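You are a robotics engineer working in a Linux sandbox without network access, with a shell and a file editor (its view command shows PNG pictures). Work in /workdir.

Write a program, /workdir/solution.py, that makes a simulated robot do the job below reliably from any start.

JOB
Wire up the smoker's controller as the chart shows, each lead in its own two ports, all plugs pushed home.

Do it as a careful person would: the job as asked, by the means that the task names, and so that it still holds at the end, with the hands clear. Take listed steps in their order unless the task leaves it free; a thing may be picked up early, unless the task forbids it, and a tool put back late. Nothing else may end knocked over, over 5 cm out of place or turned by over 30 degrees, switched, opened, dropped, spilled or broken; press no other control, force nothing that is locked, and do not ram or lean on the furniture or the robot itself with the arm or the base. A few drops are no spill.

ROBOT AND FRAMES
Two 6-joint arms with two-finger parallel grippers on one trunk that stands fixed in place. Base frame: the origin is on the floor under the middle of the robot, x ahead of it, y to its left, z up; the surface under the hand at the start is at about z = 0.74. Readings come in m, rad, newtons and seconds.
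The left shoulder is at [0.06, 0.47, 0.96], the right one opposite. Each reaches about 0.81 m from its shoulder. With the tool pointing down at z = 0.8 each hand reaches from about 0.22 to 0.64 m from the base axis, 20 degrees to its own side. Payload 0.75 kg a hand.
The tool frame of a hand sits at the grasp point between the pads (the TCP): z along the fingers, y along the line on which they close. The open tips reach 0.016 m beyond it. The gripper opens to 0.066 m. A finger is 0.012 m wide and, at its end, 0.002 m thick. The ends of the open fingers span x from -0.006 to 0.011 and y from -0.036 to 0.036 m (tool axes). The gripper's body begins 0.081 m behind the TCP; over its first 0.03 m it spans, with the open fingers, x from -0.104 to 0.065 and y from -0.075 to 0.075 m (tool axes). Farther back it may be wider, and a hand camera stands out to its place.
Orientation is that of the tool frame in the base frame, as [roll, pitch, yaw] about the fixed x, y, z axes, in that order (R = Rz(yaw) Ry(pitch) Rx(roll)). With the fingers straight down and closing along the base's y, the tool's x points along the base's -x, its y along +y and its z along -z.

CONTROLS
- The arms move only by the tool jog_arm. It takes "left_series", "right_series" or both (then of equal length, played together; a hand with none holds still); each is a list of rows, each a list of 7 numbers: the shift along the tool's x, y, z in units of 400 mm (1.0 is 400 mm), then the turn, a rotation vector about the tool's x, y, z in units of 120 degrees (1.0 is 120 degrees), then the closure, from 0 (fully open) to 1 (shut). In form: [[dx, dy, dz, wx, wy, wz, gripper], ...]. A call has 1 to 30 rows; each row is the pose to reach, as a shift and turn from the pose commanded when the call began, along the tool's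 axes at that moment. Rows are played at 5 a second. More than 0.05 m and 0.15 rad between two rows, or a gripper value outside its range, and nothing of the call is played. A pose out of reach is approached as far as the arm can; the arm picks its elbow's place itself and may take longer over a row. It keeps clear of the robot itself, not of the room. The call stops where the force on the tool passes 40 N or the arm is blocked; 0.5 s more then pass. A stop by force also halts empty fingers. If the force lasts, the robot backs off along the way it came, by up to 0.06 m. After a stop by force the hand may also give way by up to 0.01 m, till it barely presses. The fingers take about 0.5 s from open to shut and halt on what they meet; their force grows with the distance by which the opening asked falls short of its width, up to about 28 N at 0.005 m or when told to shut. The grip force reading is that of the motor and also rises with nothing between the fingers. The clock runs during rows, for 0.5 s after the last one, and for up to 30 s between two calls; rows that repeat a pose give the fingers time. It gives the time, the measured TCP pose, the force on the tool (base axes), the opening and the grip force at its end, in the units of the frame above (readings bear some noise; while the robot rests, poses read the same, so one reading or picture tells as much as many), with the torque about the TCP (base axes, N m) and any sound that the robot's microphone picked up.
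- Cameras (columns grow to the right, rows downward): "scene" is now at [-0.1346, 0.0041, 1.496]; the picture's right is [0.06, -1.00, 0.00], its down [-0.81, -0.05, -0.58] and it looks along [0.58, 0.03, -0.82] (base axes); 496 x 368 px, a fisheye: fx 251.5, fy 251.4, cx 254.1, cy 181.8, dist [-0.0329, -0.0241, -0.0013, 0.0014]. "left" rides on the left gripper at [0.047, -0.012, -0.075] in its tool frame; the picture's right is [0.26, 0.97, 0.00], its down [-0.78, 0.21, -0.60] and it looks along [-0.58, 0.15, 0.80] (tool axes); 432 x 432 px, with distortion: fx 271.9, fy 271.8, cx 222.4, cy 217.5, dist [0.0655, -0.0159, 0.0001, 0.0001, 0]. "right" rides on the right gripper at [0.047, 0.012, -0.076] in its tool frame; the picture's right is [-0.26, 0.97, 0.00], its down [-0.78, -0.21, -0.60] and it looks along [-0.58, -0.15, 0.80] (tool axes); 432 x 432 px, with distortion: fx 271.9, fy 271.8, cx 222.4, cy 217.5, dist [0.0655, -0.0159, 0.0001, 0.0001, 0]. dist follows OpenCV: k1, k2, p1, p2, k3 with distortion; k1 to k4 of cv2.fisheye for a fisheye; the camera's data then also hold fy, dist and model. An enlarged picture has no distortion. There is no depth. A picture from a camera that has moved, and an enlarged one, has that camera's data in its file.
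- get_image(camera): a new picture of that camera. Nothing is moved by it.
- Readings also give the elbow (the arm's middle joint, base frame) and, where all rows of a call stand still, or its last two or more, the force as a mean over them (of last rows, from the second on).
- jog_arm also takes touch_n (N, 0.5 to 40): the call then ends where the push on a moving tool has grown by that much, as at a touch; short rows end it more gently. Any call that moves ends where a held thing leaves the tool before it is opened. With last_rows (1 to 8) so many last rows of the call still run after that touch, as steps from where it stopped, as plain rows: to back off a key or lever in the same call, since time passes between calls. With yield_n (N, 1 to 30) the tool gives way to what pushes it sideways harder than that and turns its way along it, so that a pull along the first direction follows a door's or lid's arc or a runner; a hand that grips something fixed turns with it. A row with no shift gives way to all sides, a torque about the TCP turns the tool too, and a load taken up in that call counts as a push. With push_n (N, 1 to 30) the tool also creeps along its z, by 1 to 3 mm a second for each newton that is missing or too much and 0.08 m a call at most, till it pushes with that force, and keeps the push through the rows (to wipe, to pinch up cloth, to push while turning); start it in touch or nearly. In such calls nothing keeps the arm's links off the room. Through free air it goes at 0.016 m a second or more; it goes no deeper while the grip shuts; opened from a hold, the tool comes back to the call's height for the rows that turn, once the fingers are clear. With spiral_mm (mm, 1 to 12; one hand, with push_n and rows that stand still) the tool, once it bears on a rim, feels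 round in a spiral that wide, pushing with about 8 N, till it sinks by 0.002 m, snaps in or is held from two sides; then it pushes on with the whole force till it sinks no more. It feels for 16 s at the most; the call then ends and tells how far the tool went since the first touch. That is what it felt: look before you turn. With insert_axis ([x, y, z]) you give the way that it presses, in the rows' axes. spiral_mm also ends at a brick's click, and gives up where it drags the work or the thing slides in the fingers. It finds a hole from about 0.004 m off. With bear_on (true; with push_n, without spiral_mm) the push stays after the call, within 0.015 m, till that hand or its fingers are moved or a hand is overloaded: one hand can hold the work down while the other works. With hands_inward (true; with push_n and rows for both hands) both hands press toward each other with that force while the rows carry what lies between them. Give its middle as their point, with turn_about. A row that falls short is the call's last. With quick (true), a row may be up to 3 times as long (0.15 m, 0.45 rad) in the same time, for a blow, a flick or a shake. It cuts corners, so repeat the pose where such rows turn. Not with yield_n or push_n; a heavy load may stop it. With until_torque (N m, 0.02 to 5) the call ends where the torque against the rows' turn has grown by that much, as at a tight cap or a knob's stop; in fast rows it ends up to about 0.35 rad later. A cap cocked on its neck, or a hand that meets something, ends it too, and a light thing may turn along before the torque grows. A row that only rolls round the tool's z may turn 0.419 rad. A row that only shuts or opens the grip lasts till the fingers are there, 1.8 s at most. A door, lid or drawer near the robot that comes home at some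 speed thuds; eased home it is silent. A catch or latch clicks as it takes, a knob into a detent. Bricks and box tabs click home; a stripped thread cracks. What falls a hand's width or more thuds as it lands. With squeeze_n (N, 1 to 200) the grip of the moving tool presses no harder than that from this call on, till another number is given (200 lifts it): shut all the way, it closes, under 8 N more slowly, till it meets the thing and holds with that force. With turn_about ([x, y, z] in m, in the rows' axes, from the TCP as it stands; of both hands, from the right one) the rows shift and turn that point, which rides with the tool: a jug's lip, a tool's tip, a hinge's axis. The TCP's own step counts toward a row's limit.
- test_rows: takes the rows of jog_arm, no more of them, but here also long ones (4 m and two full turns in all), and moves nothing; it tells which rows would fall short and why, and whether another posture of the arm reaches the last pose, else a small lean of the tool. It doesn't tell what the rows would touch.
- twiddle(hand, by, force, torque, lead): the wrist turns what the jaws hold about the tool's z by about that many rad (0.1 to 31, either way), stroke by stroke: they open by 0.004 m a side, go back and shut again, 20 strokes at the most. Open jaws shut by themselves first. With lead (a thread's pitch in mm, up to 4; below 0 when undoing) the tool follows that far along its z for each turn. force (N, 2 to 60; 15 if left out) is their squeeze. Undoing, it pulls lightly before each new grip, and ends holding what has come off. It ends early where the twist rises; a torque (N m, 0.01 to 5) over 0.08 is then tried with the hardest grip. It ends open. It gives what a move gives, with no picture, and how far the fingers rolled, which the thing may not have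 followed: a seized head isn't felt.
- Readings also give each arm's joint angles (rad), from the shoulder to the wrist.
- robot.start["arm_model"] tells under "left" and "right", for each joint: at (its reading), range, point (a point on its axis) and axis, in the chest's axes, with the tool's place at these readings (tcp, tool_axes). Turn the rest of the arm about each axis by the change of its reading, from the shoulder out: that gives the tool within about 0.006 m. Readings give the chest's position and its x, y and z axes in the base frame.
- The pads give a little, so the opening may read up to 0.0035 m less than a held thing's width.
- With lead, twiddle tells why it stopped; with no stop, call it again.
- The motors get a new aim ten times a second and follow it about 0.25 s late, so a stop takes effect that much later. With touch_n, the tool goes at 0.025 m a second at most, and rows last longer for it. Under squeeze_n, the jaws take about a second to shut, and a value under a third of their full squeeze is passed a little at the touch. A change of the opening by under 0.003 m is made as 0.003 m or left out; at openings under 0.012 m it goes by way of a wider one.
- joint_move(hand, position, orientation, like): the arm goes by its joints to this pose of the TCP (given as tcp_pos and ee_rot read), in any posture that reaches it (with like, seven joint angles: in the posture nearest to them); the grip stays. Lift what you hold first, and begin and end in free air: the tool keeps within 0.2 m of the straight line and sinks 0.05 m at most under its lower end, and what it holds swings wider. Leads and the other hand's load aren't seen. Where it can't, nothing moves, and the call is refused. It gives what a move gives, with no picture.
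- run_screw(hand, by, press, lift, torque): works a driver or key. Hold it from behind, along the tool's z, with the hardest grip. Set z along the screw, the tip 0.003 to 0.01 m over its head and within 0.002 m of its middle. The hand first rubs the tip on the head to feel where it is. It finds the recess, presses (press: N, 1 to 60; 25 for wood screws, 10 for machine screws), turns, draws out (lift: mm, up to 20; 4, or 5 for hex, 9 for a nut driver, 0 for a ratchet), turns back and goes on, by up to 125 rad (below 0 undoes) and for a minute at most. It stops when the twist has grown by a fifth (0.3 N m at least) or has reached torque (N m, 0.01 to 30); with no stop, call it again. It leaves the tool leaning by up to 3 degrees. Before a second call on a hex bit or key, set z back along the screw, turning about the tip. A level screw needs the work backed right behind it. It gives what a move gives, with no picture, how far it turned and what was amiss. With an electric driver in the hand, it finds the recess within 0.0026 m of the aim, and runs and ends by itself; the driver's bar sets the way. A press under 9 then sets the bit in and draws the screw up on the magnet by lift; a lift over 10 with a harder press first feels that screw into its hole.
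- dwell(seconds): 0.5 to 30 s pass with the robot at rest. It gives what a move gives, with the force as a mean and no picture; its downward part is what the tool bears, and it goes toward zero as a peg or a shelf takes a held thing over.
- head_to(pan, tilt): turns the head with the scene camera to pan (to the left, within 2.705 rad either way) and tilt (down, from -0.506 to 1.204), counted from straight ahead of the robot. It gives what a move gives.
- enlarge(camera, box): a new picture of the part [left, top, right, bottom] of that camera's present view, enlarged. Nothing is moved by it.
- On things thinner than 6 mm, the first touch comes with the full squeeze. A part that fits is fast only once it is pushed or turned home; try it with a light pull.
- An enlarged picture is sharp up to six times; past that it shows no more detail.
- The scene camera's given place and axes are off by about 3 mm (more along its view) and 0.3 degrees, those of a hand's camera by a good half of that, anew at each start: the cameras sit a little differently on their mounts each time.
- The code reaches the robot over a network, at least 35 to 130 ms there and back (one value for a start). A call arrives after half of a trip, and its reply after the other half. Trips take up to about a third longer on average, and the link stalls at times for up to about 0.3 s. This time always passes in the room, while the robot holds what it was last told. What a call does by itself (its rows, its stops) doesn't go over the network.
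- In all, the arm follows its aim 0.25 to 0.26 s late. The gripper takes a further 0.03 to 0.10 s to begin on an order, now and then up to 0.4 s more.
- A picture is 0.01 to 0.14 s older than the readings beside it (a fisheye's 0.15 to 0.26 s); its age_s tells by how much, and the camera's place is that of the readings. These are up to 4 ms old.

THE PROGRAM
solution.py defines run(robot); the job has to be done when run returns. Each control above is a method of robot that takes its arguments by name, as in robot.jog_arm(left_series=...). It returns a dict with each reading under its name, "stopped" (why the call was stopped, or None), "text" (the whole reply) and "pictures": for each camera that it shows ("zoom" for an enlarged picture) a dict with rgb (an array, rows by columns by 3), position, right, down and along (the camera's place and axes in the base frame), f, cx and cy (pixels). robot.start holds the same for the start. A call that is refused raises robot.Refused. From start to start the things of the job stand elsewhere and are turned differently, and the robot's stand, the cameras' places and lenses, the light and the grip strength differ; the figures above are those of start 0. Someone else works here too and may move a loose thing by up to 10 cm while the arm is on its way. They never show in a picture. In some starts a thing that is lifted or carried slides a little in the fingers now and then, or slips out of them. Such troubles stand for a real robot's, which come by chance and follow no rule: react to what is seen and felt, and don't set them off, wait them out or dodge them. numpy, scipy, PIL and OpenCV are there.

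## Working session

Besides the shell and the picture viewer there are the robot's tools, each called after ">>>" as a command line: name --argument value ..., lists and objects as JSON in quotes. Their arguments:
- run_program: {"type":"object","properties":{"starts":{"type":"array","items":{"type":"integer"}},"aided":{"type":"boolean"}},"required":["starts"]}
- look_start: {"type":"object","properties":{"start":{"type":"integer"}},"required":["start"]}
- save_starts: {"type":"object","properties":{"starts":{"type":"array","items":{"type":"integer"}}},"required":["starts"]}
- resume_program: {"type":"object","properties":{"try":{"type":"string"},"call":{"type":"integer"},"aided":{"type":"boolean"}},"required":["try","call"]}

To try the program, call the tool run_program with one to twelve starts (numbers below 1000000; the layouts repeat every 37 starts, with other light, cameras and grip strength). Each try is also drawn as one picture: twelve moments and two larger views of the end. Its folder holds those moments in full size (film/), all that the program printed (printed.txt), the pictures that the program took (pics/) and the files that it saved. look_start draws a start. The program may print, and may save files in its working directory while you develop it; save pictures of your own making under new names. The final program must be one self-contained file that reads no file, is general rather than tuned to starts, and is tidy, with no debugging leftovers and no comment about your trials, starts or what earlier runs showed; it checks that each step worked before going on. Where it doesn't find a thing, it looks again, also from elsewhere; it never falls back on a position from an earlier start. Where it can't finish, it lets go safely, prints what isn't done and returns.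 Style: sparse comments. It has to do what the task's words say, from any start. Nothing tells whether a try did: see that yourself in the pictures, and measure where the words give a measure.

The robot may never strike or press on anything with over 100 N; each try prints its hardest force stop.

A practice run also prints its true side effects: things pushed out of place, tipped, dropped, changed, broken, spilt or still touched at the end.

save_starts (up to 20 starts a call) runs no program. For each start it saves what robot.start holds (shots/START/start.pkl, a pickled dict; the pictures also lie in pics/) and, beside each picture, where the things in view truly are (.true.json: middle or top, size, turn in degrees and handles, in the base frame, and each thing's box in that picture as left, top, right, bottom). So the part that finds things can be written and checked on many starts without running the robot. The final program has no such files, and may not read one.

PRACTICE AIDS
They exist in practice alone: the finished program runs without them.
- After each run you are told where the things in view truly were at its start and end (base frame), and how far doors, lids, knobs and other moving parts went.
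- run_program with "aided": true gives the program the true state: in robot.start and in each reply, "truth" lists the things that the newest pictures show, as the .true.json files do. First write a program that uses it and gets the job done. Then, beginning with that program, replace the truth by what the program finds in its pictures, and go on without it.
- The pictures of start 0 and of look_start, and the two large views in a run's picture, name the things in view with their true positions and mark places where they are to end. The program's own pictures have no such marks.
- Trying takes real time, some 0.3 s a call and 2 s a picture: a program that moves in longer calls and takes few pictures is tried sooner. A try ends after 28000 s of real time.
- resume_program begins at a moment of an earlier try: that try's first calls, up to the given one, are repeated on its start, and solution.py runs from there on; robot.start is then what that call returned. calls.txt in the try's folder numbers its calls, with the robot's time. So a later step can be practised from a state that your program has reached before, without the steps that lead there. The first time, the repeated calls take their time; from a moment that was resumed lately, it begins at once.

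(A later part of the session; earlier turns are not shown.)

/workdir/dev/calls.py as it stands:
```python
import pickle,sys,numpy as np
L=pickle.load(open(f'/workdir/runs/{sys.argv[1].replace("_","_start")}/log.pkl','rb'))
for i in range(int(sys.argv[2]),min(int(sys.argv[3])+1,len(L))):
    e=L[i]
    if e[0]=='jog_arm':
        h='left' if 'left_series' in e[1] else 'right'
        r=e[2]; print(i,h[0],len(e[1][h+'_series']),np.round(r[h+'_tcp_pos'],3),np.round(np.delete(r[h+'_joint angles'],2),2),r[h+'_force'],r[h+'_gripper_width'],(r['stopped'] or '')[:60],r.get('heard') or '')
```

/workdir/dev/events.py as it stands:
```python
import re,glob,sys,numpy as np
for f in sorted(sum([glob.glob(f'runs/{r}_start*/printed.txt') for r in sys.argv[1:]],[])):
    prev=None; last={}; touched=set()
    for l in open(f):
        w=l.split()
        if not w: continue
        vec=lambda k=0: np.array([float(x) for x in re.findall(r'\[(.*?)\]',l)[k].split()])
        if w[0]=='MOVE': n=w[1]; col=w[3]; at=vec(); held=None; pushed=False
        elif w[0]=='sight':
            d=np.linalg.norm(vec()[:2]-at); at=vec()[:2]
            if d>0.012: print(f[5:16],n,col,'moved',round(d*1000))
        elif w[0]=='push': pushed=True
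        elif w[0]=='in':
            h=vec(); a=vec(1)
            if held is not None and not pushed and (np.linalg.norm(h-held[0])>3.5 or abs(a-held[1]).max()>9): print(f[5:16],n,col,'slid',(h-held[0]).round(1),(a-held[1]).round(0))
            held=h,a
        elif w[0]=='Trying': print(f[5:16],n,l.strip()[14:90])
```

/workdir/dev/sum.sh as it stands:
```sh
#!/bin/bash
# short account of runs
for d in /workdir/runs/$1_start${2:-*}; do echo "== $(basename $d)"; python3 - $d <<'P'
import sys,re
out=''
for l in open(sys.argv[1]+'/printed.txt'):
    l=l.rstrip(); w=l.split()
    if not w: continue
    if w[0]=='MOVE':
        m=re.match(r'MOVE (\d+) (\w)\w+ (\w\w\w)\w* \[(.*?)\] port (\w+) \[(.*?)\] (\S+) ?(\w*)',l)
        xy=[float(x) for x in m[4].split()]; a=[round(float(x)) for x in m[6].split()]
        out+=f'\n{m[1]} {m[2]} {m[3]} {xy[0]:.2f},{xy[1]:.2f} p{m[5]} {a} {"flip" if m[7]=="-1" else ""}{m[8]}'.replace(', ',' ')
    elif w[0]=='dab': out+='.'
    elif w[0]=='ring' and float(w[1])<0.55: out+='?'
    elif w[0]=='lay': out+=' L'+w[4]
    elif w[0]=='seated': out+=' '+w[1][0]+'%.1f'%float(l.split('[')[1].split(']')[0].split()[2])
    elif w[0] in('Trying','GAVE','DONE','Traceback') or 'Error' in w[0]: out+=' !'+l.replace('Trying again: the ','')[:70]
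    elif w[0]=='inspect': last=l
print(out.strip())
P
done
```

>>> run_program --starts '[74,75,76,77,78,79,80,81,82,83,84,85]'

```text
start 74: the program ran to its end; ended at 802 s after 587 calls; force stops 0; side effects: none; picture: runs/023_start74/film.png
truly, at the start (base frame, m): red lead middle [0.466, 0.259, 0.748]; red plug middle [0.433, 0.097, 0.747], turned 165.0 degrees; orange lead middle [0.439, -0.231, 0.743]; orange plug middle [0.442, -0.065, 0.747], turned 9.0 degrees; orange plug middle [0.436, -0.396, 0.747], turned 2.0 degrees; purple lead middle [0.316, 0.189, 0.743]; purple plug middle [0.335, 0.354, 0.747], turned 3.0 degrees; purple plug middle [0.296, 0.025, 0.747], turned -4.0 degrees; yellow lead middle [0.413, 0.101, 0.743]; yellow plug middle [0.432, 0.268, 0.747], turned 3.0 degrees; yellow plug middle [0.395, -0.066, 0.747], turned -3.0 degrees; green lead middle [0.316, -0.326, 0.745]; green plug middle [0.294, -0.158, 0.747], turned 5.0 degrees; blue lead middle [0.321, -0.226, 0.75]; blue plug middle [0.327, -0.059, 0.747], turned -4.0 degrees; blue plug middle [0.325, -0.392, 0.748], turned -167.0 degrees
truly, at the end (base frame, m): red lead middle [0.507, 0.152, 0.84]; red plug middle [0.516, 0.014, 0.814], turned 20.0 degrees; orange lead middle [0.519, 0.145, 0.882]; orange plug middle [0.503, 0.195, 0.797], turned 6.0 degrees; purple lead middle [0.499, 0.05, 0.839]; purple plug middle [0.503, 0.12, 0.797], turned -151.0 degrees; yellow lead middle [0.538, -0.107, 0.852]; yellow plug middle [0.503, -0.2, 0.795], turned 137.0 degrees; yellow plug middle [0.516, -0.022, 0.812], turned 148.0 degrees; green lead middle [0.542, -0.201, 0.835]; green plug middle [0.503, -0.275, 0.795], turned -150.0 degrees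; green plug middle [0.516, -0.127, 0.812], turned 167.0 degrees; blue lead middle [0.511, -0.223, 0.85]; blue plug middle [0.503, -0.349, 0.798], turned -27.0 degrees
] [ 7.3 2.5 23.2] 
 in hand 1 0.8125 [ 4.1 -0.3 11. ] [ 0.4 28.3] 0.0137
  push 12 [-0.3755 0.0053 -0.5602] [ 7.  4.8 17.5] snap
 stands 0.8375 [-0.1456 0.165 -0.3419]
 seated True [-0.1456 0.165 -0.3419] [ 0.0031 -0.0023 -1.  ]
MARK 584 t 800
inspect 1:0.86/-0.6 0:0.64/0.1 2:0.66/-0.4 6:0.66/-0.8 7:0.71/-0.2 9:0.84/-0.9 11:0.82/-0.4 10:0.81/-0.8 8:0.87/-0.4 4:0.81/0.1 5:0.80/0.5 3:0.83/0.0
DONE

start 75: the program ran to its end; ended at 803 s after 556 calls; force stops 0; side effects: none; picture: runs/023_start75/film.png
truly, at the start (base frame, m): red lead middle [0.454, 0.293, 0.743]; red plug middle [0.472, 0.459, 0.747], turned 1.0 degrees; red plug middle [0.466, 0.128, 0.747], turned 2.0 degrees; orange lead middle [0.412, -0.256, 0.743]; orange plug middle [0.441, -0.094, 0.747], turned 1.0 degrees; orange plug middle [0.377, -0.418, 0.747], turned -2.0 degrees; purple lead middle [0.333, 0.245, 0.743]; purple plug middle [0.352, 0.41, 0.747], turned 3.0 degrees; yellow lead middle [0.369, 0.175, 0.743]; yellow plug middle [0.409, 0.339, 0.747], turned -4.0 degrees; green lead middle [0.3, -0.257, 0.743]; green plug middle [0.315, -0.425, 0.747], turned 12.0 degrees; blue lead middle [0.419, -0.226, 0.744]; blue plug middle [0.46, -0.388, 0.747], turned 12.0 degrees
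truly, at the end (base frame, m): red lead middle [0.507, 0.152, 0.84]; red plug middle [0.516, 0.013, 0.814], turned -6.0 degrees; orange lead middle [0.525, 0.142, 0.882]; orange plug middle [0.503, 0.195, 0.797], turned -21.0 degrees; purple lead middle [0.498, 0.048, 0.841]; purple plug middle [0.503, 0.12, 0.797], turned -153.0 degrees; yellow lead middle [0.536, -0.109, 0.85]; yellow plug middle [0.503, -0.2, 0.795], turned 163.0 degrees; yellow plug middle [0.516, -0.023, 0.812], turned 154.0 degrees; green lead middle [0.498, -0.227, 0.844]; green plug middle [0.503, -0.275, 0.795], turned -35.0 degrees; green plug middle [0.516, -0.128, 0.812], turned -173.0 degrees; blue lead middle [0.509, -0.223, 0.852]; blue plug middle [0.503, -0.35, 0.797], turned -26.0 degrees
h 7 [0.4 0.1 7.3] [ 1.6 1.5 11.9] 
  push 11 [0.6 0.4 4.5] [ 3.1 -4. 15.6] 
  push 15 [0.0468 0.3983 0.5557] [-0.1 2.6 22.1] snap
 stands 0.675 [0.4615 0.0444 0.0237]
 seated True [0.4615 0.0444 0.0237] [-0.0041 0.0009 -1.  ]
MARK 553 t 801
inspect 1:0.88/-0.3 0:0.74/0.3 2:0.70/-0.1 11:0.84/-0.2 10:0.72/-0.5 8:0.87/-0.4 6:0.61/-0.5 7:0.74/-0.3 9:0.79/-0.8 4:0.72/-0.2 5:0.78/-0.1 3:0.81/-0.4
DONE

start 76: the program ran to its end; ended at 691 s after 524 calls; force stops 0; side effects: none; picture: runs/023_start76/film.png
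truly, at the start (base frame, m): red lead middle [0.355, 0.235, 0.743]; red plug middle [0.355, 0.401, 0.747], turned 4.0 degrees; red plug middle [0.355, 0.069, 0.747], turned 6.0 degrees; orange lead middle [0.458, -0.281, 0.744]; orange plug middle [0.411, -0.122, 0.748], turned -150.0 degrees; orange plug middle [0.506, -0.439, 0.747], turned 17.0 degrees; purple lead middle [0.414, 0.349, 0.743]; purple plug middle [0.426, 0.184, 0.747], turned 8.0 degrees; yellow lead middle [0.456, 0.254, 0.743]; yellow plug middle [0.449, 0.422, 0.747], turned 0.0 degrees; yellow plug middle [0.437, 0.086, 0.747], turned 0.0 degrees; green lead middle [0.299, -0.166, 0.743]; green plug middle [0.314, -0.334, 0.747], turned 13.0 degrees; blue lead middle [0.405, -0.213, 0.743]; blue plug middle [0.449, -0.053, 0.747], turned -11.0 degrees; blue plug middle [0.359, -0.373, 0.747], turned -3.0 degrees
truly, at the end (base frame, m): red lead middle [0.513, 0.201, 0.836]; red plug middle [0.517, 0.064, 0.815], turned 12.0 degrees; orange lead middle [0.501, 0.188, 0.83]; purple lead middle [0.511, 0.099, 0.833]; purple plug middle [0.515, -0.007, 0.815], turned -14.0 degrees; yellow lead middle [0.509, -0.077, 0.883]; yellow plug middle [0.503, -0.15, 0.795], turned 157.0 degrees; green lead middle [0.509, -0.177, 0.831]; green plug middle [0.516, -0.078, 0.812], turned 124.0 degrees; green plug middle [0.503, -0.225, 0.795], turned 132.0 degrees; blue lead middle [0.506, -0.18, 0.84]; blue plug middle [0.515, -0.044, 0.815], turned 143.0 degrees; blue plug middle [0.503, -0.297, 0.798], turned 157.0 degrees
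0.2 6.3] [ 0.1 2.2 11.4] 
  push 11 [-0.1 0.1 3.6] [ 0.5 0.1 16.5] 
  push 15 [-0.759  0.1174 -0.7681] [ 3.6 0.4 18.1] snap
 stands 0.625 [-0.7382 -0.0085 -0.2162]
 seated True [-0.7382 -0.0085 -0.2162] [-0.0153 -0.0092 -0.9998]
MARK 521 t 690
inspect 0:0.80/0.5 2:0.59/-0.2 1:0.73/-0.4 11:0.81/0.2 7:0.82/0.8 9:0.83/-0.3 10:0.72/-0.4 8:0.86/-0.2 6:0.75/-0.2 4:0.67/-0.4 5:0.68/0.6 3:0.85/-0.7
DONE

start 77: the program ran to its end; ended at 704 s after 523 calls; force stops 0; side effects: none; picture: runs/023_start77/film.png
truly, at the start (base frame, m): red lead middle [0.352, 0.2, 0.743]; red plug middle [0.345, 0.366, 0.747], turned 6.0 degrees; red plug middle [0.358, 0.035, 0.747], turned 9.0 degrees; orange lead middle [0.429, -0.185, 0.743]; orange plug middle [0.409, -0.349, 0.747], turned -6.0 degrees; purple lead middle [0.425, 0.069, 0.743]; purple plug middle [0.396, 0.232, 0.747], turned -170.0 degrees; purple plug middle [0.459, -0.093, 0.747], turned 17.0 degrees; yellow lead middle [0.445, 0.229, 0.743]; yellow plug middle [0.435, 0.397, 0.747], turned 13.0 degrees; yellow plug middle [0.456, 0.061, 0.747], turned 7.0 degrees; green lead middle [0.28, -0.237, 0.743]; blue lead middle [0.374, -0.307, 0.743]; blue plug middle [0.424, -0.465, 0.747], turned 173.0 degrees
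truly, at the end (base frame, m): red lead middle [0.513, 0.152, 0.84]; red plug middle [0.516, 0.014, 0.815], turned 9.0 degrees; orange lead middle [0.514, 0.144, 0.882]; orange plug middle [0.503, 0.195, 0.797], turned 16.0 degrees; purple lead middle [0.505, 0.049, 0.834]; purple plug middle [0.503, 0.12, 0.797], turned 28.0 degrees; purple plug middle [0.516, -0.058, 0.815], turned -32.0 degrees; yellow lead middle [0.508, -0.128, 0.83]; yellow plug middle [0.503, -0.2, 0.795], turned 168.0 degrees; green lead middle [0.509, -0.224, 0.825]; green plug middle [0.516, -0.128, 0.812], turned 137.0 degrees; green plug middle [0.503, -0.275, 0.795], turned 148.0 degrees; blue lead middle [0.514, -0.223, 0.848]; blue plug middle [0.503, -0.349, 0.797], turned -15.0 degrees
. 0.] [ 1.6185 -1.2807 0.6565]
  push 7 [ 1.8 -0.3 6.9] [ 6.3 -9.2 9.5] 
  push 11 [1.4097 0.0087 0.1455] [-3.5 8.4 17.5] snap
 stands 0.7188 [ 0.792 -0.0825 0.2929]
 seated True [ 0.792 -0.0825 0.2929] [-0.0036 0.0095 -0.9999]
MARK 520 t 702
inspect 0:0.71/0.5 1:0.85/0.1 2:0.64/-0.4 11:0.63/-0.5 10:0.69/-0.7 7:0.86/0.0 8:0.87/-0.6 6:0.61/-0.8 9:0.76/-0.2 4:0.65/-1.6 5:0.78/-0.4 3:0.81/-0.7
DONE

start 78: the program ran to its end; ended at 772 s after 566 calls; force stops 0; side effects: none; picture: runs/023_start78/film.png
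truly, at the start (base frame, m): red lead middle [0.429, 0.305, 0.749]; red plug middle [0.391, 0.467, 0.747], turned -164.0 degrees; red plug middle [0.465, 0.142, 0.747], turned 10.0 degrees; orange lead middle [0.449, -0.272, 0.743]; orange plug middle [0.393, -0.116, 0.748], turned -149.0 degrees; purple lead middle [0.324, 0.233, 0.743]; purple plug middle [0.304, 0.397, 0.747], turned 6.0 degrees; purple plug middle [0.38, 0.082, 0.747], turned 31.0 degrees; yellow lead middle [0.379, 0.24, 0.744]; yellow plug middle [0.44, 0.397, 0.747], turned -20.0 degrees; yellow plug middle [0.302, 0.09, 0.748], turned 162.0 degrees; green lead middle [0.397, -0.174, 0.743]; green plug middle [0.4, -0.006, 0.747], turned 4.0 degrees; green plug middle [0.393, -0.342, 0.747], turned 6.0 degrees; blue lead middle [0.3, -0.229, 0.743]; blue plug middle [0.317, -0.064, 0.747], turned -4.0 degrees
truly, at the end (base frame, m): red lead middle [0.51, 0.202, 0.838]; red plug middle [0.516, 0.064, 0.815], turned -144.0 degrees; orange lead middle [0.538, 0.177, 0.866]; purple lead middle [0.525, 0.099, 0.852]; purple plug middle [0.516, -0.008, 0.814], turned -34.0 degrees; yellow lead middle [0.534, -0.057, 0.849]; yellow plug middle [0.503, -0.15, 0.795], turned 145.0 degrees; yellow plug middle [0.516, 0.027, 0.812], turned 155.0 degrees; green lead middle [0.497, -0.179, 0.854]; green plug middle [0.503, -0.225, 0.795], turned -41.0 degrees; green plug middle [0.516, -0.078, 0.812], turned 171.0 degrees; blue lead middle [0.511, -0.181, 0.838]; blue plug middle [0.503, -0.298, 0.798], turned 155.0 degrees
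.7] [-0.6 23.8] 0.0137
  push 12 [-0.5 -0.4 3.1] [ 0. -1.1 18.1] 
  push 16 [-1.3147 -0.5034 -1.408 ] [ 5.5 -3.5 23.7] snap
 stands 0.8875 [-0.607  0.1162 -0.0177]
 seated True [-0.607  0.1162 -0.0177] [ 0.0148 -0.0001 -0.9999]
MARK 563 t 770
inspect 0:0.74/0.5 2:0.73/-0.4 1:0.84/-0.8 10:0.69/-0.1 7:0.80/-0.4 11:0.81/-0.4 8:0.85/-0.7 9:0.82/-0.8 6:0.84/-0.6 5:0.61/1.2 4:0.71/0.2 3:0.85/-0.1
DONE

start 79: the program ran to its end; ended at 845 s after 627 calls; force stops 1, the hardest at 40 N; side effects: none; picture: runs/023_start79/film.png
truly, at the start (base frame, m): red lead middle [0.361, 0.234, 0.743]; red plug middle [0.342, 0.399, 0.747], turned 11.0 degrees; red plug middle [0.38, 0.07, 0.747], turned 13.0 degrees; orange lead middle [0.456, -0.303, 0.743]; orange plug middle [0.43, -0.137, 0.747], turned 16.0 degrees; purple lead middle [0.279, 0.161, 0.743]; purple plug middle [0.288, 0.327, 0.747], turned 7.0 degrees; purple plug middle [0.27, -0.004, 0.747], turned 0.0 degrees; yellow lead middle [0.429, 0.132, 0.743]; yellow plug middle [0.398, 0.297, 0.747], turned 21.0 degrees; yellow plug middle [0.461, -0.033, 0.747], turned 14.0 degrees; green lead middle [0.273, -0.311, 0.743]; green plug middle [0.258, -0.144, 0.747], turned 9.0 degrees; green plug middle [0.286, -0.479, 0.747], turned 12.0 degrees; blue lead middle [0.374, -0.176, 0.743]; blue plug middle [0.408, -0.014, 0.747], turned -10.0 degrees
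truly, at the end (base frame, m): red lead middle [0.513, 0.142, 0.843]; red plug middle [0.503, 0.269, 0.797], turned -164.0 degrees; orange lead middle [0.558, 0.119, 0.848]; purple lead middle [0.503, 0.048, 0.834]; yellow lead middle [0.527, -0.119, 0.883]; yellow plug middle [0.516, -0.023, 0.812], turned -28.0 degrees; yellow plug middle [0.502, -0.2, 0.795], turned 138.0 degrees; green lead middle [0.521, -0.182, 0.833]; green plug middle [0.516, -0.128, 0.812], turned 63.0 degrees; green plug middle [0.503, -0.275, 0.795], turned -52.0 degrees; blue lead middle [0.506, -0.233, 0.843]; blue plug middle [0.516, -0.095, 0.815], turned 149.0 degrees; blue plug middle [0.503, -0.349, 0.797], turned 147.0 degrees
 [-1.1 -0.5 5. ] [6.1 5.9 8.9] 
  push 11 [-1. -0.3 3.4] [ 3.7 1.3 16.9] 
  push 15 [-1.5238 -0.3518 -1.1078] [ 3.8 1. 18.1] snap
 stands 0.8812 [-0.6816 0.0547 0.1007]
 seated True [-0.6816 0.0547 0.1007] [ 0.0045 0.0163 -0.9999]
MARK 624 t 843
inspect 0:0.79/0.0 1:0.87/-0.2 2:0.69/0.4 7:0.86/-0.1 6:0.60/-0.3 9:0.83/-0.4 11:0.59/0.8 10:0.72/0.0 8:0.87/-0.4 4:0.84/0.6 5:0.77/0.7 3:0.81/-0.1
DONE

start 80: the program ran to its end; ended at 801 s after 585 calls; force stops 1, the hardest at 40 N; side effects: none; picture: runs/023_start80/film.png
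truly, at the start (base frame, m): red lead middle [0.291, 0.158, 0.743]; red plug middle [0.284, 0.324, 0.747], turned 7.0 degrees; red plug middle [0.297, -0.007, 0.747], turned 10.0 degrees; orange lead middle [0.374, -0.225, 0.743]; orange plug middle [0.403, -0.062, 0.747], turned 0.0 degrees; orange plug middle [0.345, -0.388, 0.747], turned -7.0 degrees; purple lead middle [0.324, 0.248, 0.743]; purple plug middle [0.264, 0.403, 0.747], turned 31.0 degrees; purple plug middle [0.384, 0.094, 0.747], turned 25.0 degrees; yellow lead middle [0.36, 0.084, 0.743]; yellow plug middle [0.371, 0.252, 0.747], turned 1.0 degrees; yellow plug middle [0.352, -0.083, 0.747], turned -1.0 degrees; green lead middle [0.231, -0.198, 0.743]; green plug middle [0.242, -0.366, 0.747], turned 11.0 degrees; blue lead middle [0.278, -0.304, 0.743]; blue plug middle [0.292, -0.139, 0.747], turned -3.0 degrees
truly, at the end (base frame, m): red lead middle [0.46, 0.095, 0.836]; red plug middle [0.453, 0.22, 0.797], turned 134.0 degrees; orange lead middle [0.459, 0.091, 0.832]; orange plug middle [0.466, -0.003, 0.814], turned 4.0 degrees; purple lead middle [0.458, 0.002, 0.851]; purple plug middle [0.466, -0.108, 0.814], turned 37.0 degrees; yellow lead middle [0.478, -0.166, 0.883]; yellow plug middle [0.466, -0.073, 0.812], turned -16.0 degrees; yellow plug middle [0.453, -0.25, 0.795], turned 153.0 degrees; green lead middle [0.455, -0.27, 0.828]; green plug middle [0.466, -0.178, 0.812], turned 152.0 degrees; green plug middle [0.453, -0.325, 0.795], turned 148.0 degrees; blue lead middle [0.468, -0.267, 0.84]; blue plug middle [0.453, -0.399, 0.797], turned 61.0 degrees
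0.1 -1.  5.8] [3.4 1.8 9.9] 
  push 11 [ 0.1 -1.3 3. ] [-1.6 -5.4 18.8] 
  push 15 [ 0.2865 -1.1821 -1.006 ] [ 2.7 2.6 23. ] snap
 stands 0.7125 [ 1.3879 -0.5595 0.0282]
 seated True [ 1.3879 -0.5595 0.0282] [-0.0044 0.0075 -1.  ]
MARK 582 t 800
inspect 1:0.76/0.2 0:0.80/-0.4 2:0.68/-0.1 6:0.80/0.4 7:0.87/-0.2 9:0.82/0.1 10:0.71/-0.1 8:0.84/-0.3 11:0.84/0.4 5:0.79/0.4 3:0.81/-0.4 4:0.63/0.2
DONE

start 81: the program ran to its end; ended at 782 s after 577 calls; force stops 0; side effects: none; picture: runs/023_start81/film.png
truly, at the start (base frame, m): red lead middle [0.375, 0.204, 0.743]; red plug middle [0.368, 0.37, 0.747], turned 6.0 degrees; red plug middle [0.38, 0.039, 0.747], turned 9.0 degrees; orange lead middle [0.386, -0.323, 0.743]; orange plug middle [0.358, -0.156, 0.747], turned 13.0 degrees; orange plug middle [0.42, -0.486, 0.747], turned -174.0 degrees; purple lead middle [0.26, 0.216, 0.743]; yellow lead middle [0.309, 0.129, 0.743]; yellow plug middle [0.329, 0.296, 0.747], turned 3.0 degrees; green lead middle [0.225, -0.363, 0.743]; green plug middle [0.24, -0.531, 0.747], turned 12.0 degrees; blue lead middle [0.26, -0.201, 0.743]; blue plug middle [0.294, -0.363, 0.747], turned 167.0 degrees
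truly, at the end (base frame, m): red lead middle [0.462, 0.101, 0.834]; red plug middle [0.466, -0.036, 0.815], turned 41.0 degrees; orange lead middle [0.504, 0.077, 0.864]; orange plug middle [0.465, -0.003, 0.815], turned 16.0 degrees; purple lead middle [0.487, -0.011, 0.869]; purple plug middle [0.453, 0.07, 0.797], turned 166.0 degrees; yellow lead middle [0.465, -0.182, 0.827]; yellow plug middle [0.453, -0.25, 0.795], turned 162.0 degrees; green lead middle [0.45, -0.265, 0.833]; green plug middle [0.466, -0.178, 0.812], turned 152.0 degrees; green plug middle [0.453, -0.325, 0.795], turned 142.0 degrees; blue lead middle [0.466, -0.282, 0.838]; blue plug middle [0.453, -0.399, 0.798], turned 163.0 degrees
-0.4 3.7] [ 2.6 2.5 24.7] 
 in hand 1 0.65 [ 3.2 0.1 10. ] [ 0.2 26. ] 0.0136
  push 12 [-0.3693 -0.3618 -0.1679] [ 1.1 1. 19.6] snap
 stands 0.6 [ 0.1078 -0.2635 0.5415]
 seated True [ 0.1078 -0.2635 0.5415] [-0.   0.0048 -1.  ]
MARK 574 t 780
inspect 0:0.82/0.6 1:0.82/0.1 2:0.72/0.2 10:0.74/0.3 7:0.86/-0.2 8:0.81/-0.3 6:0.87/-1.2 9:0.82/-0.7 11:0.72/-0.3 5:0.76/0.1 3:0.82/-0.7 4:0.49/-0.4
DONE

start 82: the program ran to its end; ended at 854 s after 618 calls; force stops 2, the hardest at 40 N; side effects: none; picture: runs/023_start82/film.png
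truly, at the start (base frame, m): red lead middle [0.348, 0.24, 0.744]; red plug middle [0.31, 0.402, 0.747], turned -179.0 degrees; red plug middle [0.411, 0.087, 0.747], turned 23.0 degrees; orange lead middle [0.358, -0.118, 0.743]; orange plug middle [0.313, 0.041, 0.747], turned 25.0 degrees; orange plug middle [0.402, -0.278, 0.747], turned 19.0 degrees; purple lead middle [0.242, 0.256, 0.743]; purple plug middle [0.225, 0.421, 0.747], turned 16.0 degrees; purple plug middle [0.259, 0.092, 0.747], turned 9.0 degrees; yellow lead middle [0.365, 0.225, 0.743]; yellow plug middle [0.379, 0.391, 0.747], turned 1.0 degrees; yellow plug middle [0.352, 0.059, 0.747], turned 1.0 degrees; green lead middle [0.242, -0.173, 0.743]; green plug middle [0.269, -0.008, 0.747], turned -6.0 degrees; green plug middle [0.214, -0.339, 0.747], turned -2.0 degrees; blue lead middle [0.348, -0.293, 0.743]
truly, at the end (base frame, m): red lead middle [0.457, 0.2, 0.84]; red plug middle [0.466, 0.064, 0.815], turned 61.0 degrees; orange lead middle [0.504, 0.177, 0.84]; orange plug middle [0.466, 0.097, 0.814], turned 27.0 degrees; purple lead middle [0.447, 0.099, 0.839]; purple plug middle [0.453, 0.171, 0.798], turned -134.0 degrees; yellow lead middle [0.49, -0.057, 0.856]; yellow plug middle [0.453, -0.15, 0.795], turned 118.0 degrees; yellow plug middle [0.466, 0.028, 0.812], turned 157.0 degrees; green lead middle [0.448, -0.174, 0.846]; green plug middle [0.453, -0.225, 0.795], turned -49.0 degrees; green plug middle [0.466, -0.078, 0.812], turned -155.0 degrees; blue lead middle [0.462, -0.173, 0.848]; blue plug middle [0.453, -0.299, 0.798], turned -23.0 degrees
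1.3459 0.9977 -1.9898]
  push 7 [ 0.4 -0.3 4.5] [ 4.7 -6.9 11.2] 
  push 11 [ 0.2345 -0.198 -1.0364] [-0.6 6.4 17. ] snap
 stands 0.6813 [-0.2138 -0.3899 -0.1135]
 seated True [-0.2138 -0.3899 -0.1135] [-0.0175 -0.0093 -0.9998]
MARK 615 t 853
inspect 1:0.81/-0.6 0:0.72/0.4 2:0.68/0.3 6:0.67/-0.5 7:0.65/-0.4 10:0.78/-0.9 11:0.81/-0.4 8:0.87/-0.5 9:0.84/-0.6 5:0.78/0.2 4:0.68/-0.9 3:0.86/-0.6
DONE

start 83: the program ran to its end; ended at 793 s after 599 calls; force stops 0; side effects: none; picture: runs/023_start83/film.png
truly, at the start (base frame, m): red lead middle [0.354, 0.153, 0.743]; red plug middle [0.373, 0.318, 0.747], turned -3.0 degrees; red plug middle [0.334, -0.011, 0.747], turned 0.0 degrees; orange lead middle [0.448, -0.258, 0.744]; orange plug middle [0.466, -0.092, 0.747], turned 0.0 degrees; orange plug middle [0.456, -0.423, 0.747], turned 157.0 degrees; purple lead middle [0.304, 0.211, 0.743]; yellow lead middle [0.42, 0.231, 0.743]; yellow plug middle [0.427, 0.399, 0.747], turned 8.0 degrees; yellow plug middle [0.413, 0.063, 0.747], turned 1.0 degrees; green lead middle [0.298, -0.262, 0.743]; green plug middle [0.292, -0.094, 0.747], turned 6.0 degrees; green plug middle [0.302, -0.43, 0.747], turned 9.0 degrees; blue lead middle [0.444, -0.344, 0.743]; blue plug middle [0.459, -0.179, 0.747], turned -3.0 degrees; blue plug middle [0.427, -0.509, 0.747], turned 96.0 degrees
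truly, at the end (base frame, m): red lead middle [0.521, 0.148, 0.843]; red plug middle [0.503, 0.269, 0.798], turned 170.0 degrees; orange lead middle [0.521, 0.14, 0.886]; orange plug middle [0.504, 0.195, 0.798], turned 43.0 degrees; purple lead middle [0.498, 0.048, 0.834]; yellow lead middle [0.531, -0.118, 0.882]; yellow plug middle [0.503, -0.2, 0.795], turned 145.0 degrees; green lead middle [0.501, -0.227, 0.839]; green plug middle [0.503, -0.275, 0.795], turned -35.0 degrees; green plug middle [0.516, -0.128, 0.812], turned -158.0 degrees; blue lead middle [0.505, -0.23, 0.842]; blue plug middle [0.503, -0.348, 0.798], turned 155.0 degrees
 dab [0. 0.] [ 0.4722 0.6841 -1.077 ]
  push 7 [-0.2 0.4 5.3] [ 3.9 -2.2 11.4] 
  push 11 [-0.9355 0.3213 0.2377] [ 3.4 -1.6 17.2] snap
 stands 0.85 [-0.7672 -0.1022 0.2539]
 seated True [-0.7672 -0.1022 0.2539] [ 0.0087 -0.   -1.  ]
MARK 596 t 791
inspect 0:0.78/0.1 2:0.63/0.2 1:0.84/0.5 11:0.84/0.2 7:0.62/0.5 9:0.82/-0.3 8:0.87/0.0 10:0.81/-0.6 6:0.86/0.0 4:0.69/-0.4 3:0.79/0.0 5:0.70/0.8
DONE

start 84: the program ran to its end; ended at 693 s after 497 calls; force stops 0; side effects: none; picture: runs/023_start84/film.png
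truly, at the start (base frame, m): red lead middle [0.415, 0.211, 0.743]; red plug middle [0.37, 0.052, 0.747], turned -12.0 degrees; orange lead middle [0.412, -0.271, 0.743]; orange plug middle [0.423, -0.106, 0.747], turned 6.0 degrees; orange plug middle [0.401, -0.436, 0.747], turned -1.0 degrees; purple lead middle [0.332, 0.19, 0.743]; purple plug middle [0.378, 0.349, 0.747], turned -5.0 degrees; purple plug middle [0.287, 0.031, 0.747], turned -12.0 degrees; yellow lead middle [0.365, 0.15, 0.75]; yellow plug middle [0.333, 0.315, 0.747], turned -179.0 degrees; yellow plug middle [0.391, -0.016, 0.747], turned 11.0 degrees; green lead middle [0.296, -0.309, 0.744]; green plug middle [0.31, -0.148, 0.747], turned 4.0 degrees; blue lead middle [0.325, -0.204, 0.744]; blue plug middle [0.327, -0.039, 0.747], turned -179.0 degrees; blue plug middle [0.323, -0.369, 0.747], turned 1.0 degrees
truly, at the end (base frame, m): red lead middle [0.508, 0.151, 0.841]; red plug middle [0.516, 0.014, 0.815], turned 44.0 degrees; orange lead middle [0.514, 0.145, 0.882]; orange plug middle [0.503, 0.195, 0.797], turned 28.0 degrees; purple lead middle [0.5, 0.05, 0.831]; purple plug middle [0.504, 0.12, 0.798], turned -151.0 degrees; yellow lead middle [0.532, -0.118, 0.876]; yellow plug middle [0.503, -0.2, 0.795], turned -152.0 degrees; green lead middle [0.52, -0.215, 0.831]; green plug middle [0.516, -0.128, 0.812], turned -99.0 degrees; green plug middle [0.503, -0.275, 0.795], turned 161.0 degrees; blue lead middle [0.504, -0.23, 0.84]; blue plug middle [0.516, -0.094, 0.815], turned 153.0 degrees; blue plug middle [0.503, -0.347, 0.798], turned 158.0 degrees
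. 0.] [-0.0059 -0.0681 -1.9342]
  push 7 [ 0. -0.4 5.1] [ 4.9 3.9 10. ] 
  push 11 [-0.3977 -0.7549 -1.3012] [ 5.4 3.5 14.4] snap
 stands 0.675 [ 0.8432 -0.2206 -0.079 ]
 seated True [ 0.8432 -0.2206 -0.079 ] [-0.0009 0.0649 -0.9979]
MARK 494 t 692
inspect 1:0.86/-0.2 0:0.72/0.8 2:0.67/0.8 6:0.84/0.8 7:0.64/0.3 9:0.81/-0.4 8:0.87/0.0 11:0.82/0.4 10:0.77/-0.7 3:0.71/0.2 4:0.82/0.4 5:0.67/1.2
DONE

start 85: the program ran to its end; ended at 996 s after 745 calls; force stops 0; side effects: none; picture: runs/023_start85/film.png
truly, at the start (base frame, m): red lead middle [0.422, 0.119, 0.744]; red plug middle [0.417, 0.284, 0.747], turned 2.0 degrees; red plug middle [0.426, -0.047, 0.748], turned -163.0 degrees; orange lead middle [0.492, -0.284, 0.743]; orange plug middle [0.516, -0.122, 0.747], turned -4.0 degrees; orange plug middle [0.419, -0.431, 0.747], turned 129.0 degrees; purple lead middle [0.337, 0.138, 0.743]; purple plug middle [0.326, 0.303, 0.747], turned 14.0 degrees; purple plug middle [0.348, -0.027, 0.747], turned 7.0 degrees; yellow lead middle [0.443, 0.027, 0.743]; yellow plug middle [0.39, -0.132, 0.747], turned -14.0 degrees; green lead middle [0.337, -0.313, 0.743]; green plug middle [0.324, -0.146, 0.747], turned 8.0 degrees; green plug middle [0.349, -0.481, 0.747], turned 11.0 degrees; blue lead middle [0.5, -0.383, 0.745]; blue plug middle [0.48, -0.219, 0.748], turned 3.0 degrees
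truly, at the end (base frame, m): red lead middle [0.57, 0.038, 0.832]; red plug middle [0.565, -0.086, 0.815], turned 9.0 degrees; orange lead middle [0.56, 0.069, 0.841]; orange plug middle [0.553, 0.095, 0.797], turned 15.0 degrees; purple lead middle [0.591, -0.068, 0.872]; yellow lead middle [0.554, -0.225, 0.83]; yellow plug middle [0.566, -0.122, 0.812], turned -151.0 degrees; yellow plug middle [0.553, -0.3, 0.795], turned 144.0 degrees; green lead middle [0.586, -0.31, 0.819]; green plug middle [0.553, -0.375, 0.795], turned 45.0 degrees; green plug middle [0.566, -0.228, 0.812], turned -47.0 degrees; blue lead middle [0.563, -0.324, 0.85]; blue plug middle [0.553, -0.449, 0.797], turned -11.0 degrees
 [-1.6 4.4 22.2] 
 in hand 1 0.6562 [ 3.7 1.1 11.8] [-1.5 39.3] 0.0135
  push 12 [-0.4001 0.7618 -0.2695] [ 8. -7.7 15.9] snap
 stands 0.6562 [-0.9685 0.7831 0.164 ]
 seated True [-0.9685 0.7831 0.164 ] [-0.0216 -0.0514 -0.9984]
MARK 742 t 995
inspect 0:0.41/0.5 2:0.83/-0.4 1:0.72/-0.4 7:0.85/-0.5 11:0.62/-0.5 10:0.54/0.3 8:0.81/-0.7 9:0.86/-1.0 6:0.86/-0.4 4:0.75/0.2 5:0.79/0.2 3:0.62/-0.1
DONE
```

```bash
cd /workdir; dev/sum.sh 023 | grep -E '==|!|\.\.\.|UNPLUG|F[-0-9]|pNone|\?' | grep -v 'T[-0-9.]* !DONE' | cut -c1-170; python3 dev/events.py 023 | grep -E 'slid|moved'; python3 dev/hole.py 023 | tail -5 | cut -c1-200
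```

```text
== 023_start74
208 l pur 0.30,0.02 p2 [40 0 30 -30]  L0.17.... T-0.7
341 r gre 0.44,-0.23 pNone [0 0 0 0] flip
506 r yel 0.46,-0.15 pNone [-20 0 0 0]  !yellow plug lies otherwise than it seemed.
517 r yel 0.46,-0.15 pNone [40 15 0 0] flip !yellow plug lies otherwise than it seemed.
529 r yel 0.46,-0.15 pNone [0 0 0 0] flip
== 023_start75
241 r yel 0.45,-0.20 pNone [-20 0 0 0]  !right wrist would have to swing round.
251 r yel 0.45,-0.20 pNone [0 -15 0 0] flip !right arm does not reach there.
262 r yel 0.45,-0.20 pNone [40 -15 0 0] flip !yellow plug lies otherwise than it seemed.
273 r yel 0.45,-0.20 pNone [-20 0 0 0] 
474 l pur 0.31,0.08 p2 [40 0 30 -30]  L0.17... T-0.7
== 023_start76
430 r ora 0.51,-0.46 pNone [0 0 0 0] 
== 023_start77
425 l pur 0.40,0.23 p2 [32 0 30 -30]  L0.17..... T-0.5
== 023_start78
318 r yel 0.44,-0.07 pNone [-20 0 0 0] 
497 l ora 0.42,0.19 pNone [0 0 0 0] 
== 023_start79
63 r gre 0.28,-0.49 p4 [40 -15 50 -10]  !right arm stopped in row 1 (right hand): the force on the tool passed 
188 l ora 0.45,0.13 pNone [-20 -15 0 0] 
290 l pur 0.43,0.23 pNone [0 0 0 0] 
347 r gre 0.26,-0.15 p11 [40 15 60 0]  L0.17... T-0.8
516 r blu 0.50,-0.36 p5 [40 -10 -10 0] UNPLUG. T0.7
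== 023_start80
63 r blu 0.29,-0.14 p5 [40 0 -20 40]  !right arm stopped in row 1 (right hand): the force on the tool passed 
150 l red 0.30,-0.01 p0 [40 0 -50 10]  L0.17... T0.2
269 l pur 0.39,0.16 pNone [0 0 0 0] 
361 r blu 0.40,-0.21 pNone [0 0 0 0] flip
491 r gre 0.24,-0.37 p4 [40 -45 -40 20]  L0.17.... T-0.8
== 023_start81
170 r blu 0.45,-0.40 p5 [40 -20 -20 0] UNPLUG. T-0.2
347 l ora 0.38,0.17 pNone [0 0 0 0] 
442 r pur 0.37,-0.06 pNone [0 0 0 0] flip
== 023_start82
97 l ora 0.37,0.23 pNone [0 0 0 0] 
341 r gre 0.24,-0.32 p11 [40 0 0 0]  !right arm stopped in row 1 (right hand): the force on the tool passed 
361 r gre 0.24,-0.33 p11 [32 15 0 0]  !right arm stopped in row 1 (right hand): the force on the tool passed 
457 r yel 0.40,-0.09 pNone [-20 0 0 0]  !yellow plug has moved.
472 r yel 0.40,-0.09 pNone [20 15 0 0] flip !yellow plug lies otherwise than it seemed.
484 r yel 0.40,-0.09 pNone [0 0 0 0] flip
== 023_start83
176 l red 0.45,0.10 pNone [0 -15 0 0] 
456 r ora 0.46,-0.44 p6 [24 0 20 -40]  L0.17......?....... T-0.1
== 023_start84
303 r yel 0.43,-0.24 p3 [24 30 0 0]  !yellow plug has moved.
== 023_start85
167 r gre 0.39,-0.28 p11 [24 0 0 0] .............. !green plug does not enter its port.
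293 r gre 0.39,-0.28 pNone [20 -15 0 0] 
316 r gre 0.36,-0.37 p11 [40 0 0 0] .... T-0.6
452 r yel 0.39,-0.13 p3 [24 0 -40 20]  L0.17...... T-0.7
645 r ora 0.41,-0.43 pNone [0 0 0 0] 
023_start82 457 the yellow plug has moved.
023_start83 456 orange slid [-4.7 -0.1 -1.5] [-0.  2.]
023_start84 303 the yellow plug has moved.
023_start85 607 purple slid [-1.1 -0.3  1.9] [-1. 10.]
023_start85 607 purple slid [ 0.8  0.2 -1.2] [  1. -10.]
146 [  0 123  14   3   3   1   1   0   0   0   0   0   0   1]
thin 0 ctl 0 50 dabs 1.36 seat [-0.12  0.15 -0.05] [0.79 0.52 0.41] snap [-0.57  0.07 -0.42] [0.94 0.73 0.48] corr xz -0.45 -0.29
thin 0 ctl 1 48 dabs 1.29 seat [ 0.01 -0.04 -0.21] [0.68 0.36 0.28] snap [-0.06 -0.04 -0.77] [0.71 0.65 0.49] corr xz -0.14 0.28
thin 1 ctl 0 24 dabs 1.42 seat [-0.07 -0.23 -0.46] [0.72 0.43 0.34] snap [-0.89 -0.49 -0.98] [0.83 0.41 0.46] corr xz -0.24 -0.47
thin 1 ctl 1 24 dabs 1.33 seat [ 0.2  -0.07 -0.28] [0.76 0.29 0.28] snap [-0.45 -0.18 -0.95] [0.63 0.57 0.8 ] corr xz -0.38 0.02
```

```bash
cd /workdir; p(){ awk "/^MOVE $2 /{f=1} f{print; n++} n>=$3{exit}" runs/023_start$1/printed.txt | cut -c1-175; }; p 79 63 8; python3 dev/calls.py 023_79 63 80 | cut -c1-150; p 80 63 8;  python3 dev/calls.py 023_80 63 80| cut -c1-150; p 82 341 8;  python3 dev/calls.py 023_82 341 375| cut -c1-150
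```

```text
MOVE 63 right green [ 0.282 -0.486] port 4 [ 40. -15. 50. -10.] 1 
 sight 2 0.8688 [ 0.2799 -0.4814 0.7481] [ 0.0781 -0.9967 -0.0218]
 sight 3 0.8688 [ 0.28  -0.4819 0.7478] [ 0.0747 -0.9971 -0.0126]
 sight 3 0.8812 [ 0.2798 -0.4817 0.7484] [ 0.083 -0.9961 -0.03 ]
 down [ 40. -15.] 0.0372 [-0.9812 -0.7235 -0.3773] [-12.  -2.7 19.1]
Trying again: the right arm stopped in row 1 (right hand): the force on the tool passed its limit at 40 N (the readings are from after the stop); the commanded pose is now the
MARK 77 t 106
inspect
64 r 14 [ 0.298 -0.465  0.835] [ 0.5   0.2   2.38 -0.67  1.08 -0.5 ] [2.7, 1.5, 5.0] 0.066  
65 r 3 [ 0.297 -0.465  0.834] [ 0.51  0.21  2.38 -0.68  1.08 -0.5 ] [4.6, 3.0, 2.2] 0.0399  
67 r 4 [ 0.292 -0.462  0.784] [ 0.5   0.37  2.39 -0.71  0.93 -0.38] [-5.7, -1.9, 5.8] 0.0371  
69 r 1 [ 0.289 -0.464  0.764] [ 0.49  0.44  2.38 -0.73  0.88 -0.32] [-7.1, -2.6, 6.6] 0.0371  
71 r 1 [ 0.293 -0.461  0.764] [ 0.49  0.44  2.38 -0.73  0.87 -0.32] [5.1, 4.6, -8.9] 0.0371  
72 r 1 [ 0.293 -0.461  0.764] [ 0.49  0.43  2.39 -0.74  0.86 -0.33] [7.6, 5.3, -8.9] 0.0371  
73 r 5 [ 0.29  -0.463  0.753] [ 0.49  0.48  2.38 -0.75  0.85 -0.3 ] [-12.0, -2.7, 19.1] 0.0369  
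74 r 4 [ 0.292 -0.463  0.753] [ 0.49  0.48  2.37 -0.75  0.85 -0.31] [-0.6, -2.1, -0.1] 0.018 stopped in row 1 (right hand): the force on the tool pass
75 r 3 [ 0.292 -0.462  0.753] [ 0.49  0.48  2.37 -0.75  0.85 -0.31] [1.4, 1.8, -0.1] 0.0241  
76 r 7 [ 0.303 -0.397  0.84 ] [ 0.66  0.27  2.21 -0.52  1.21 -0.47] [-1.6, -3.0, -9.1] 0.0241  
77 r 13 [ 0.304 -0.541  1.039] [-0.26 -0.36  2.   -0.04  1.48 -0.29] [0.5, 0.8, -8.8] 0.0241  
MOVE 63 right blue [ 0.2916 -0.14 ] port 5 [ 40.  0. -20. 40.] 1 
 sight 2 0.875 [ 0.2913 -0.1406 0.748 ] [ 0.0867 0.9962 -0.0094]
 sight 3 0.8875 [ 0.2915 -0.1403 0.7471] [ 0.0876 0.9961 -0.0062]
 sight 2 0.8812 [ 0.2916 -0.1406 0.7473] [ 0.09  0.9957 -0.0207]
 down [40. 0.] 0.034 [ 0.106 -0.1742 -0.5817] [-6.6 -6.7 11.3]
Trying again: the right arm stopped in row 1 (right hand): the force on the tool passed its limit at 40 N (the readings are from after the stop); the commanded pose is now the
MARK 75 t 106
inspect
64 r 18 [ 0.29  -0.154  0.835] [0.71 0.22 2.34 1.53 0.47 1.02] [2.8, 0.1, 4.6] 0.0661  
65 r 3 [ 0.29  -0.154  0.834] [0.71 0.23 2.35 1.53 0.46 1.03] [-0.5, 0.5, 4.9] 0.04  
67 r 4 [ 0.301 -0.15   0.788] [0.7  0.4  2.31 1.8  0.48 0.72] [-6.0, -4.4, 6.7] 0.0339  
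69 r 1 [ 0.301 -0.152  0.769] [0.7  0.47 2.32 1.98 0.51 0.52] [1.4, 2.3, 4.6] 0.0339  
71 r 4 [ 0.302 -0.153  0.757] [0.7  0.51 2.31 2.01 0.51 0.48] [-6.6, -6.7, 11.3] 0.0342  
72 r 4 [ 0.298 -0.151  0.757] [0.7  0.51 2.31 2.   0.51 0.49] [-1.4, 0.4, 0.5] 0.0213 stopped in row 1 (right hand): the force on the tool passed  
73 r 3 [ 0.298 -0.151  0.757] [0.7  0.51 2.31 2.   0.51 0.49] [-0.1, 0.1, 1.1] 0.0244  
74 r 7 [ 0.29  -0.219  0.841] [0.51 0.12 2.48 1.45 0.57 0.92] [7.7, 5.9, -7.8] 0.0244  
75 r 18 [ 0.297 -0.54   1.04 ] [-0.32 -0.36  2.    0.04  1.51 -0.28] [2.4, -0.3, -6.3] 0.0244  
79 r 12 [ 0.344 -0.383  0.836] [ 0.54  0.35  2.02 -0.39  1.23 -0.56] [-0.2, 0.2, 4.5] 0.0244  
80 r 3 [ 0.344 -0.382  0.836] [ 0.55  0.35  2.02 -0.39  1.23 -0.56] [2.2, 1.4, 1.4] 0.0403  
MOVE 341 right green [ 0.2386 -0.323 ] port 11 [40. 0. 0. 0.] 1 
 sight 2 0.8812 [ 0.2391 -0.324  0.7452] [-0.9996 0.0237 -0.0157]
 sight 2 0.8875 [ 0.2391 -0.3237 0.7458] [-0.9995 0.0242 -0.0207]
 sight 2 0.8313 [ 0.2387 -0.3251 0.745 ] [-0.9996 0.0255 -0.0092]
 down [40. 0.] 0.034 [ 1.4 -0.2 2.2] [-7.6 -5.7 23. ]
Trying again: the right arm stopped in row 1 (right hand): the force on the tool passed its limit at 40 N (the readings are from after the stop); the commanded pose is now the
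MARK 355 t 491
inspect 1:0.81/-0.5 0:0.72/0.4 6:0.86/-0.5 7:0.84/-0.6 10:0.79/-0.9 5:0.62/1.0 4:0.81/-0.4
342 r 9 [ 0.253 -0.32   0.836] [0.44 0.38 2.06 0.28 1.38 0.3 ] [2.4, 0.6, 4.8] 0.0236  
343 r 3 [ 0.252 -0.319  0.835] [0.44 0.39 2.06 0.28 1.38 0.3 ] [-1.8, 0.6, -0.3] 0.0397  
345 r 4 [ 0.248 -0.32   0.787] [0.44 0.5  2.1  0.31 1.23 0.28] [3.8, 2.2, 4.6] 0.0338  
347 r 1 [ 0.249 -0.32   0.767] [0.43 0.56 2.09 0.32 1.17 0.26] [-8.5, -4.5, 5.6] 0.0338  
349 r 1 [ 0.25  -0.321  0.764] [0.43 0.57 2.08 0.31 1.17 0.24] [-9.0, -2.8, 4.5] 0.0338  
350 r 3 [ 0.251 -0.323  0.758] [0.42 0.59 2.08 0.32 1.16 0.23] [-7.5, -2.1, 12.8] 0.0338  
351 r 1 [ 0.251 -0.323  0.758] [0.42 0.59 2.08 0.32 1.16 0.24] [-7.6, -5.7, 23.0] 0.0338  
352 r 4 [ 0.251 -0.321  0.758] [0.42 0.59 2.08 0.32 1.16 0.24] [-3.0, 0.8, 1.1] 0.0242 stopped in row 1 (right hand): the force on the tool passed  
353 r 3 [ 0.251 -0.322  0.758] [0.42 0.59 2.08 0.32 1.16 0.24] [-2.5, 0.2, 1.0] 0.0245  
354 r 7 [ 0.32  -0.326  0.84 ] [0.35 0.5  1.82 0.24 1.51 0.3 ] [-1.4, 0.3, -8.5] 0.0248  
355 r 9 [ 0.3   -0.534  1.045] [-0.27 -0.35  1.98  0.01  1.54 -0.25] [11.0, -2.9, 3.8] 0.0248  
362 r 11 [ 0.247 -0.322  0.836] [0.55 0.3  2.12 0.15 1.3  0.22] [2.6, 1.2, 3.8] 0.0248  
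363 r 3 [ 0.246 -0.323  0.835] [0.55 0.31 2.12 0.15 1.3  0.22] [-1.7, -0.2, -0.2] 0.0397  
365 r 4 [ 0.248 -0.325  0.784] [0.53 0.43 2.15 0.17 1.11 0.19] [3.0, 2.7, 6.0] 0.0366  
367 r 1 [ 0.249 -0.323  0.766] [0.54 0.5  2.13 0.17 1.07 0.19] [-6.9, -5.0, 6.0] 0.0366  
369 r 4 [ 0.249 -0.321  0.758] [0.54 0.52 2.13 0.18 1.05 0.18] [-10.3, -9.9, 18.2] 0.0366  
370 r 1 [ 0.249 -0.321  0.758] [0.53 0.53 2.12 0.18 1.06 0.18] [-11.6, -7.3, 28.6] 0.0372  
371 r 4 [ 0.25  -0.321  0.758] [0.53 0.53 2.12 0.19 1.06 0.17] [-2.9, 1.8, 1.1] 0.0211 stopped in row 1 (right hand): the force on the tool passed  
372 r 3 [ 0.25  -0.322  0.758] [0.53 0.53 2.12 0.18 1.06 0.18] [-2.4, -0.4, 0.4] 0.0242  
373 r 7 [ 0.306 -0.312  0.848] [0.48 0.41 1.88 0.13 1.43 0.21] [-2.1, 0.1, -7.8] 0.0242  
374 r 11 [ 0.299 -0.531  1.045] [-0.26 -0.36  1.99  0.01  1.53 -0.25] [10.2, -1.3, 3.7] 0.0242  
```

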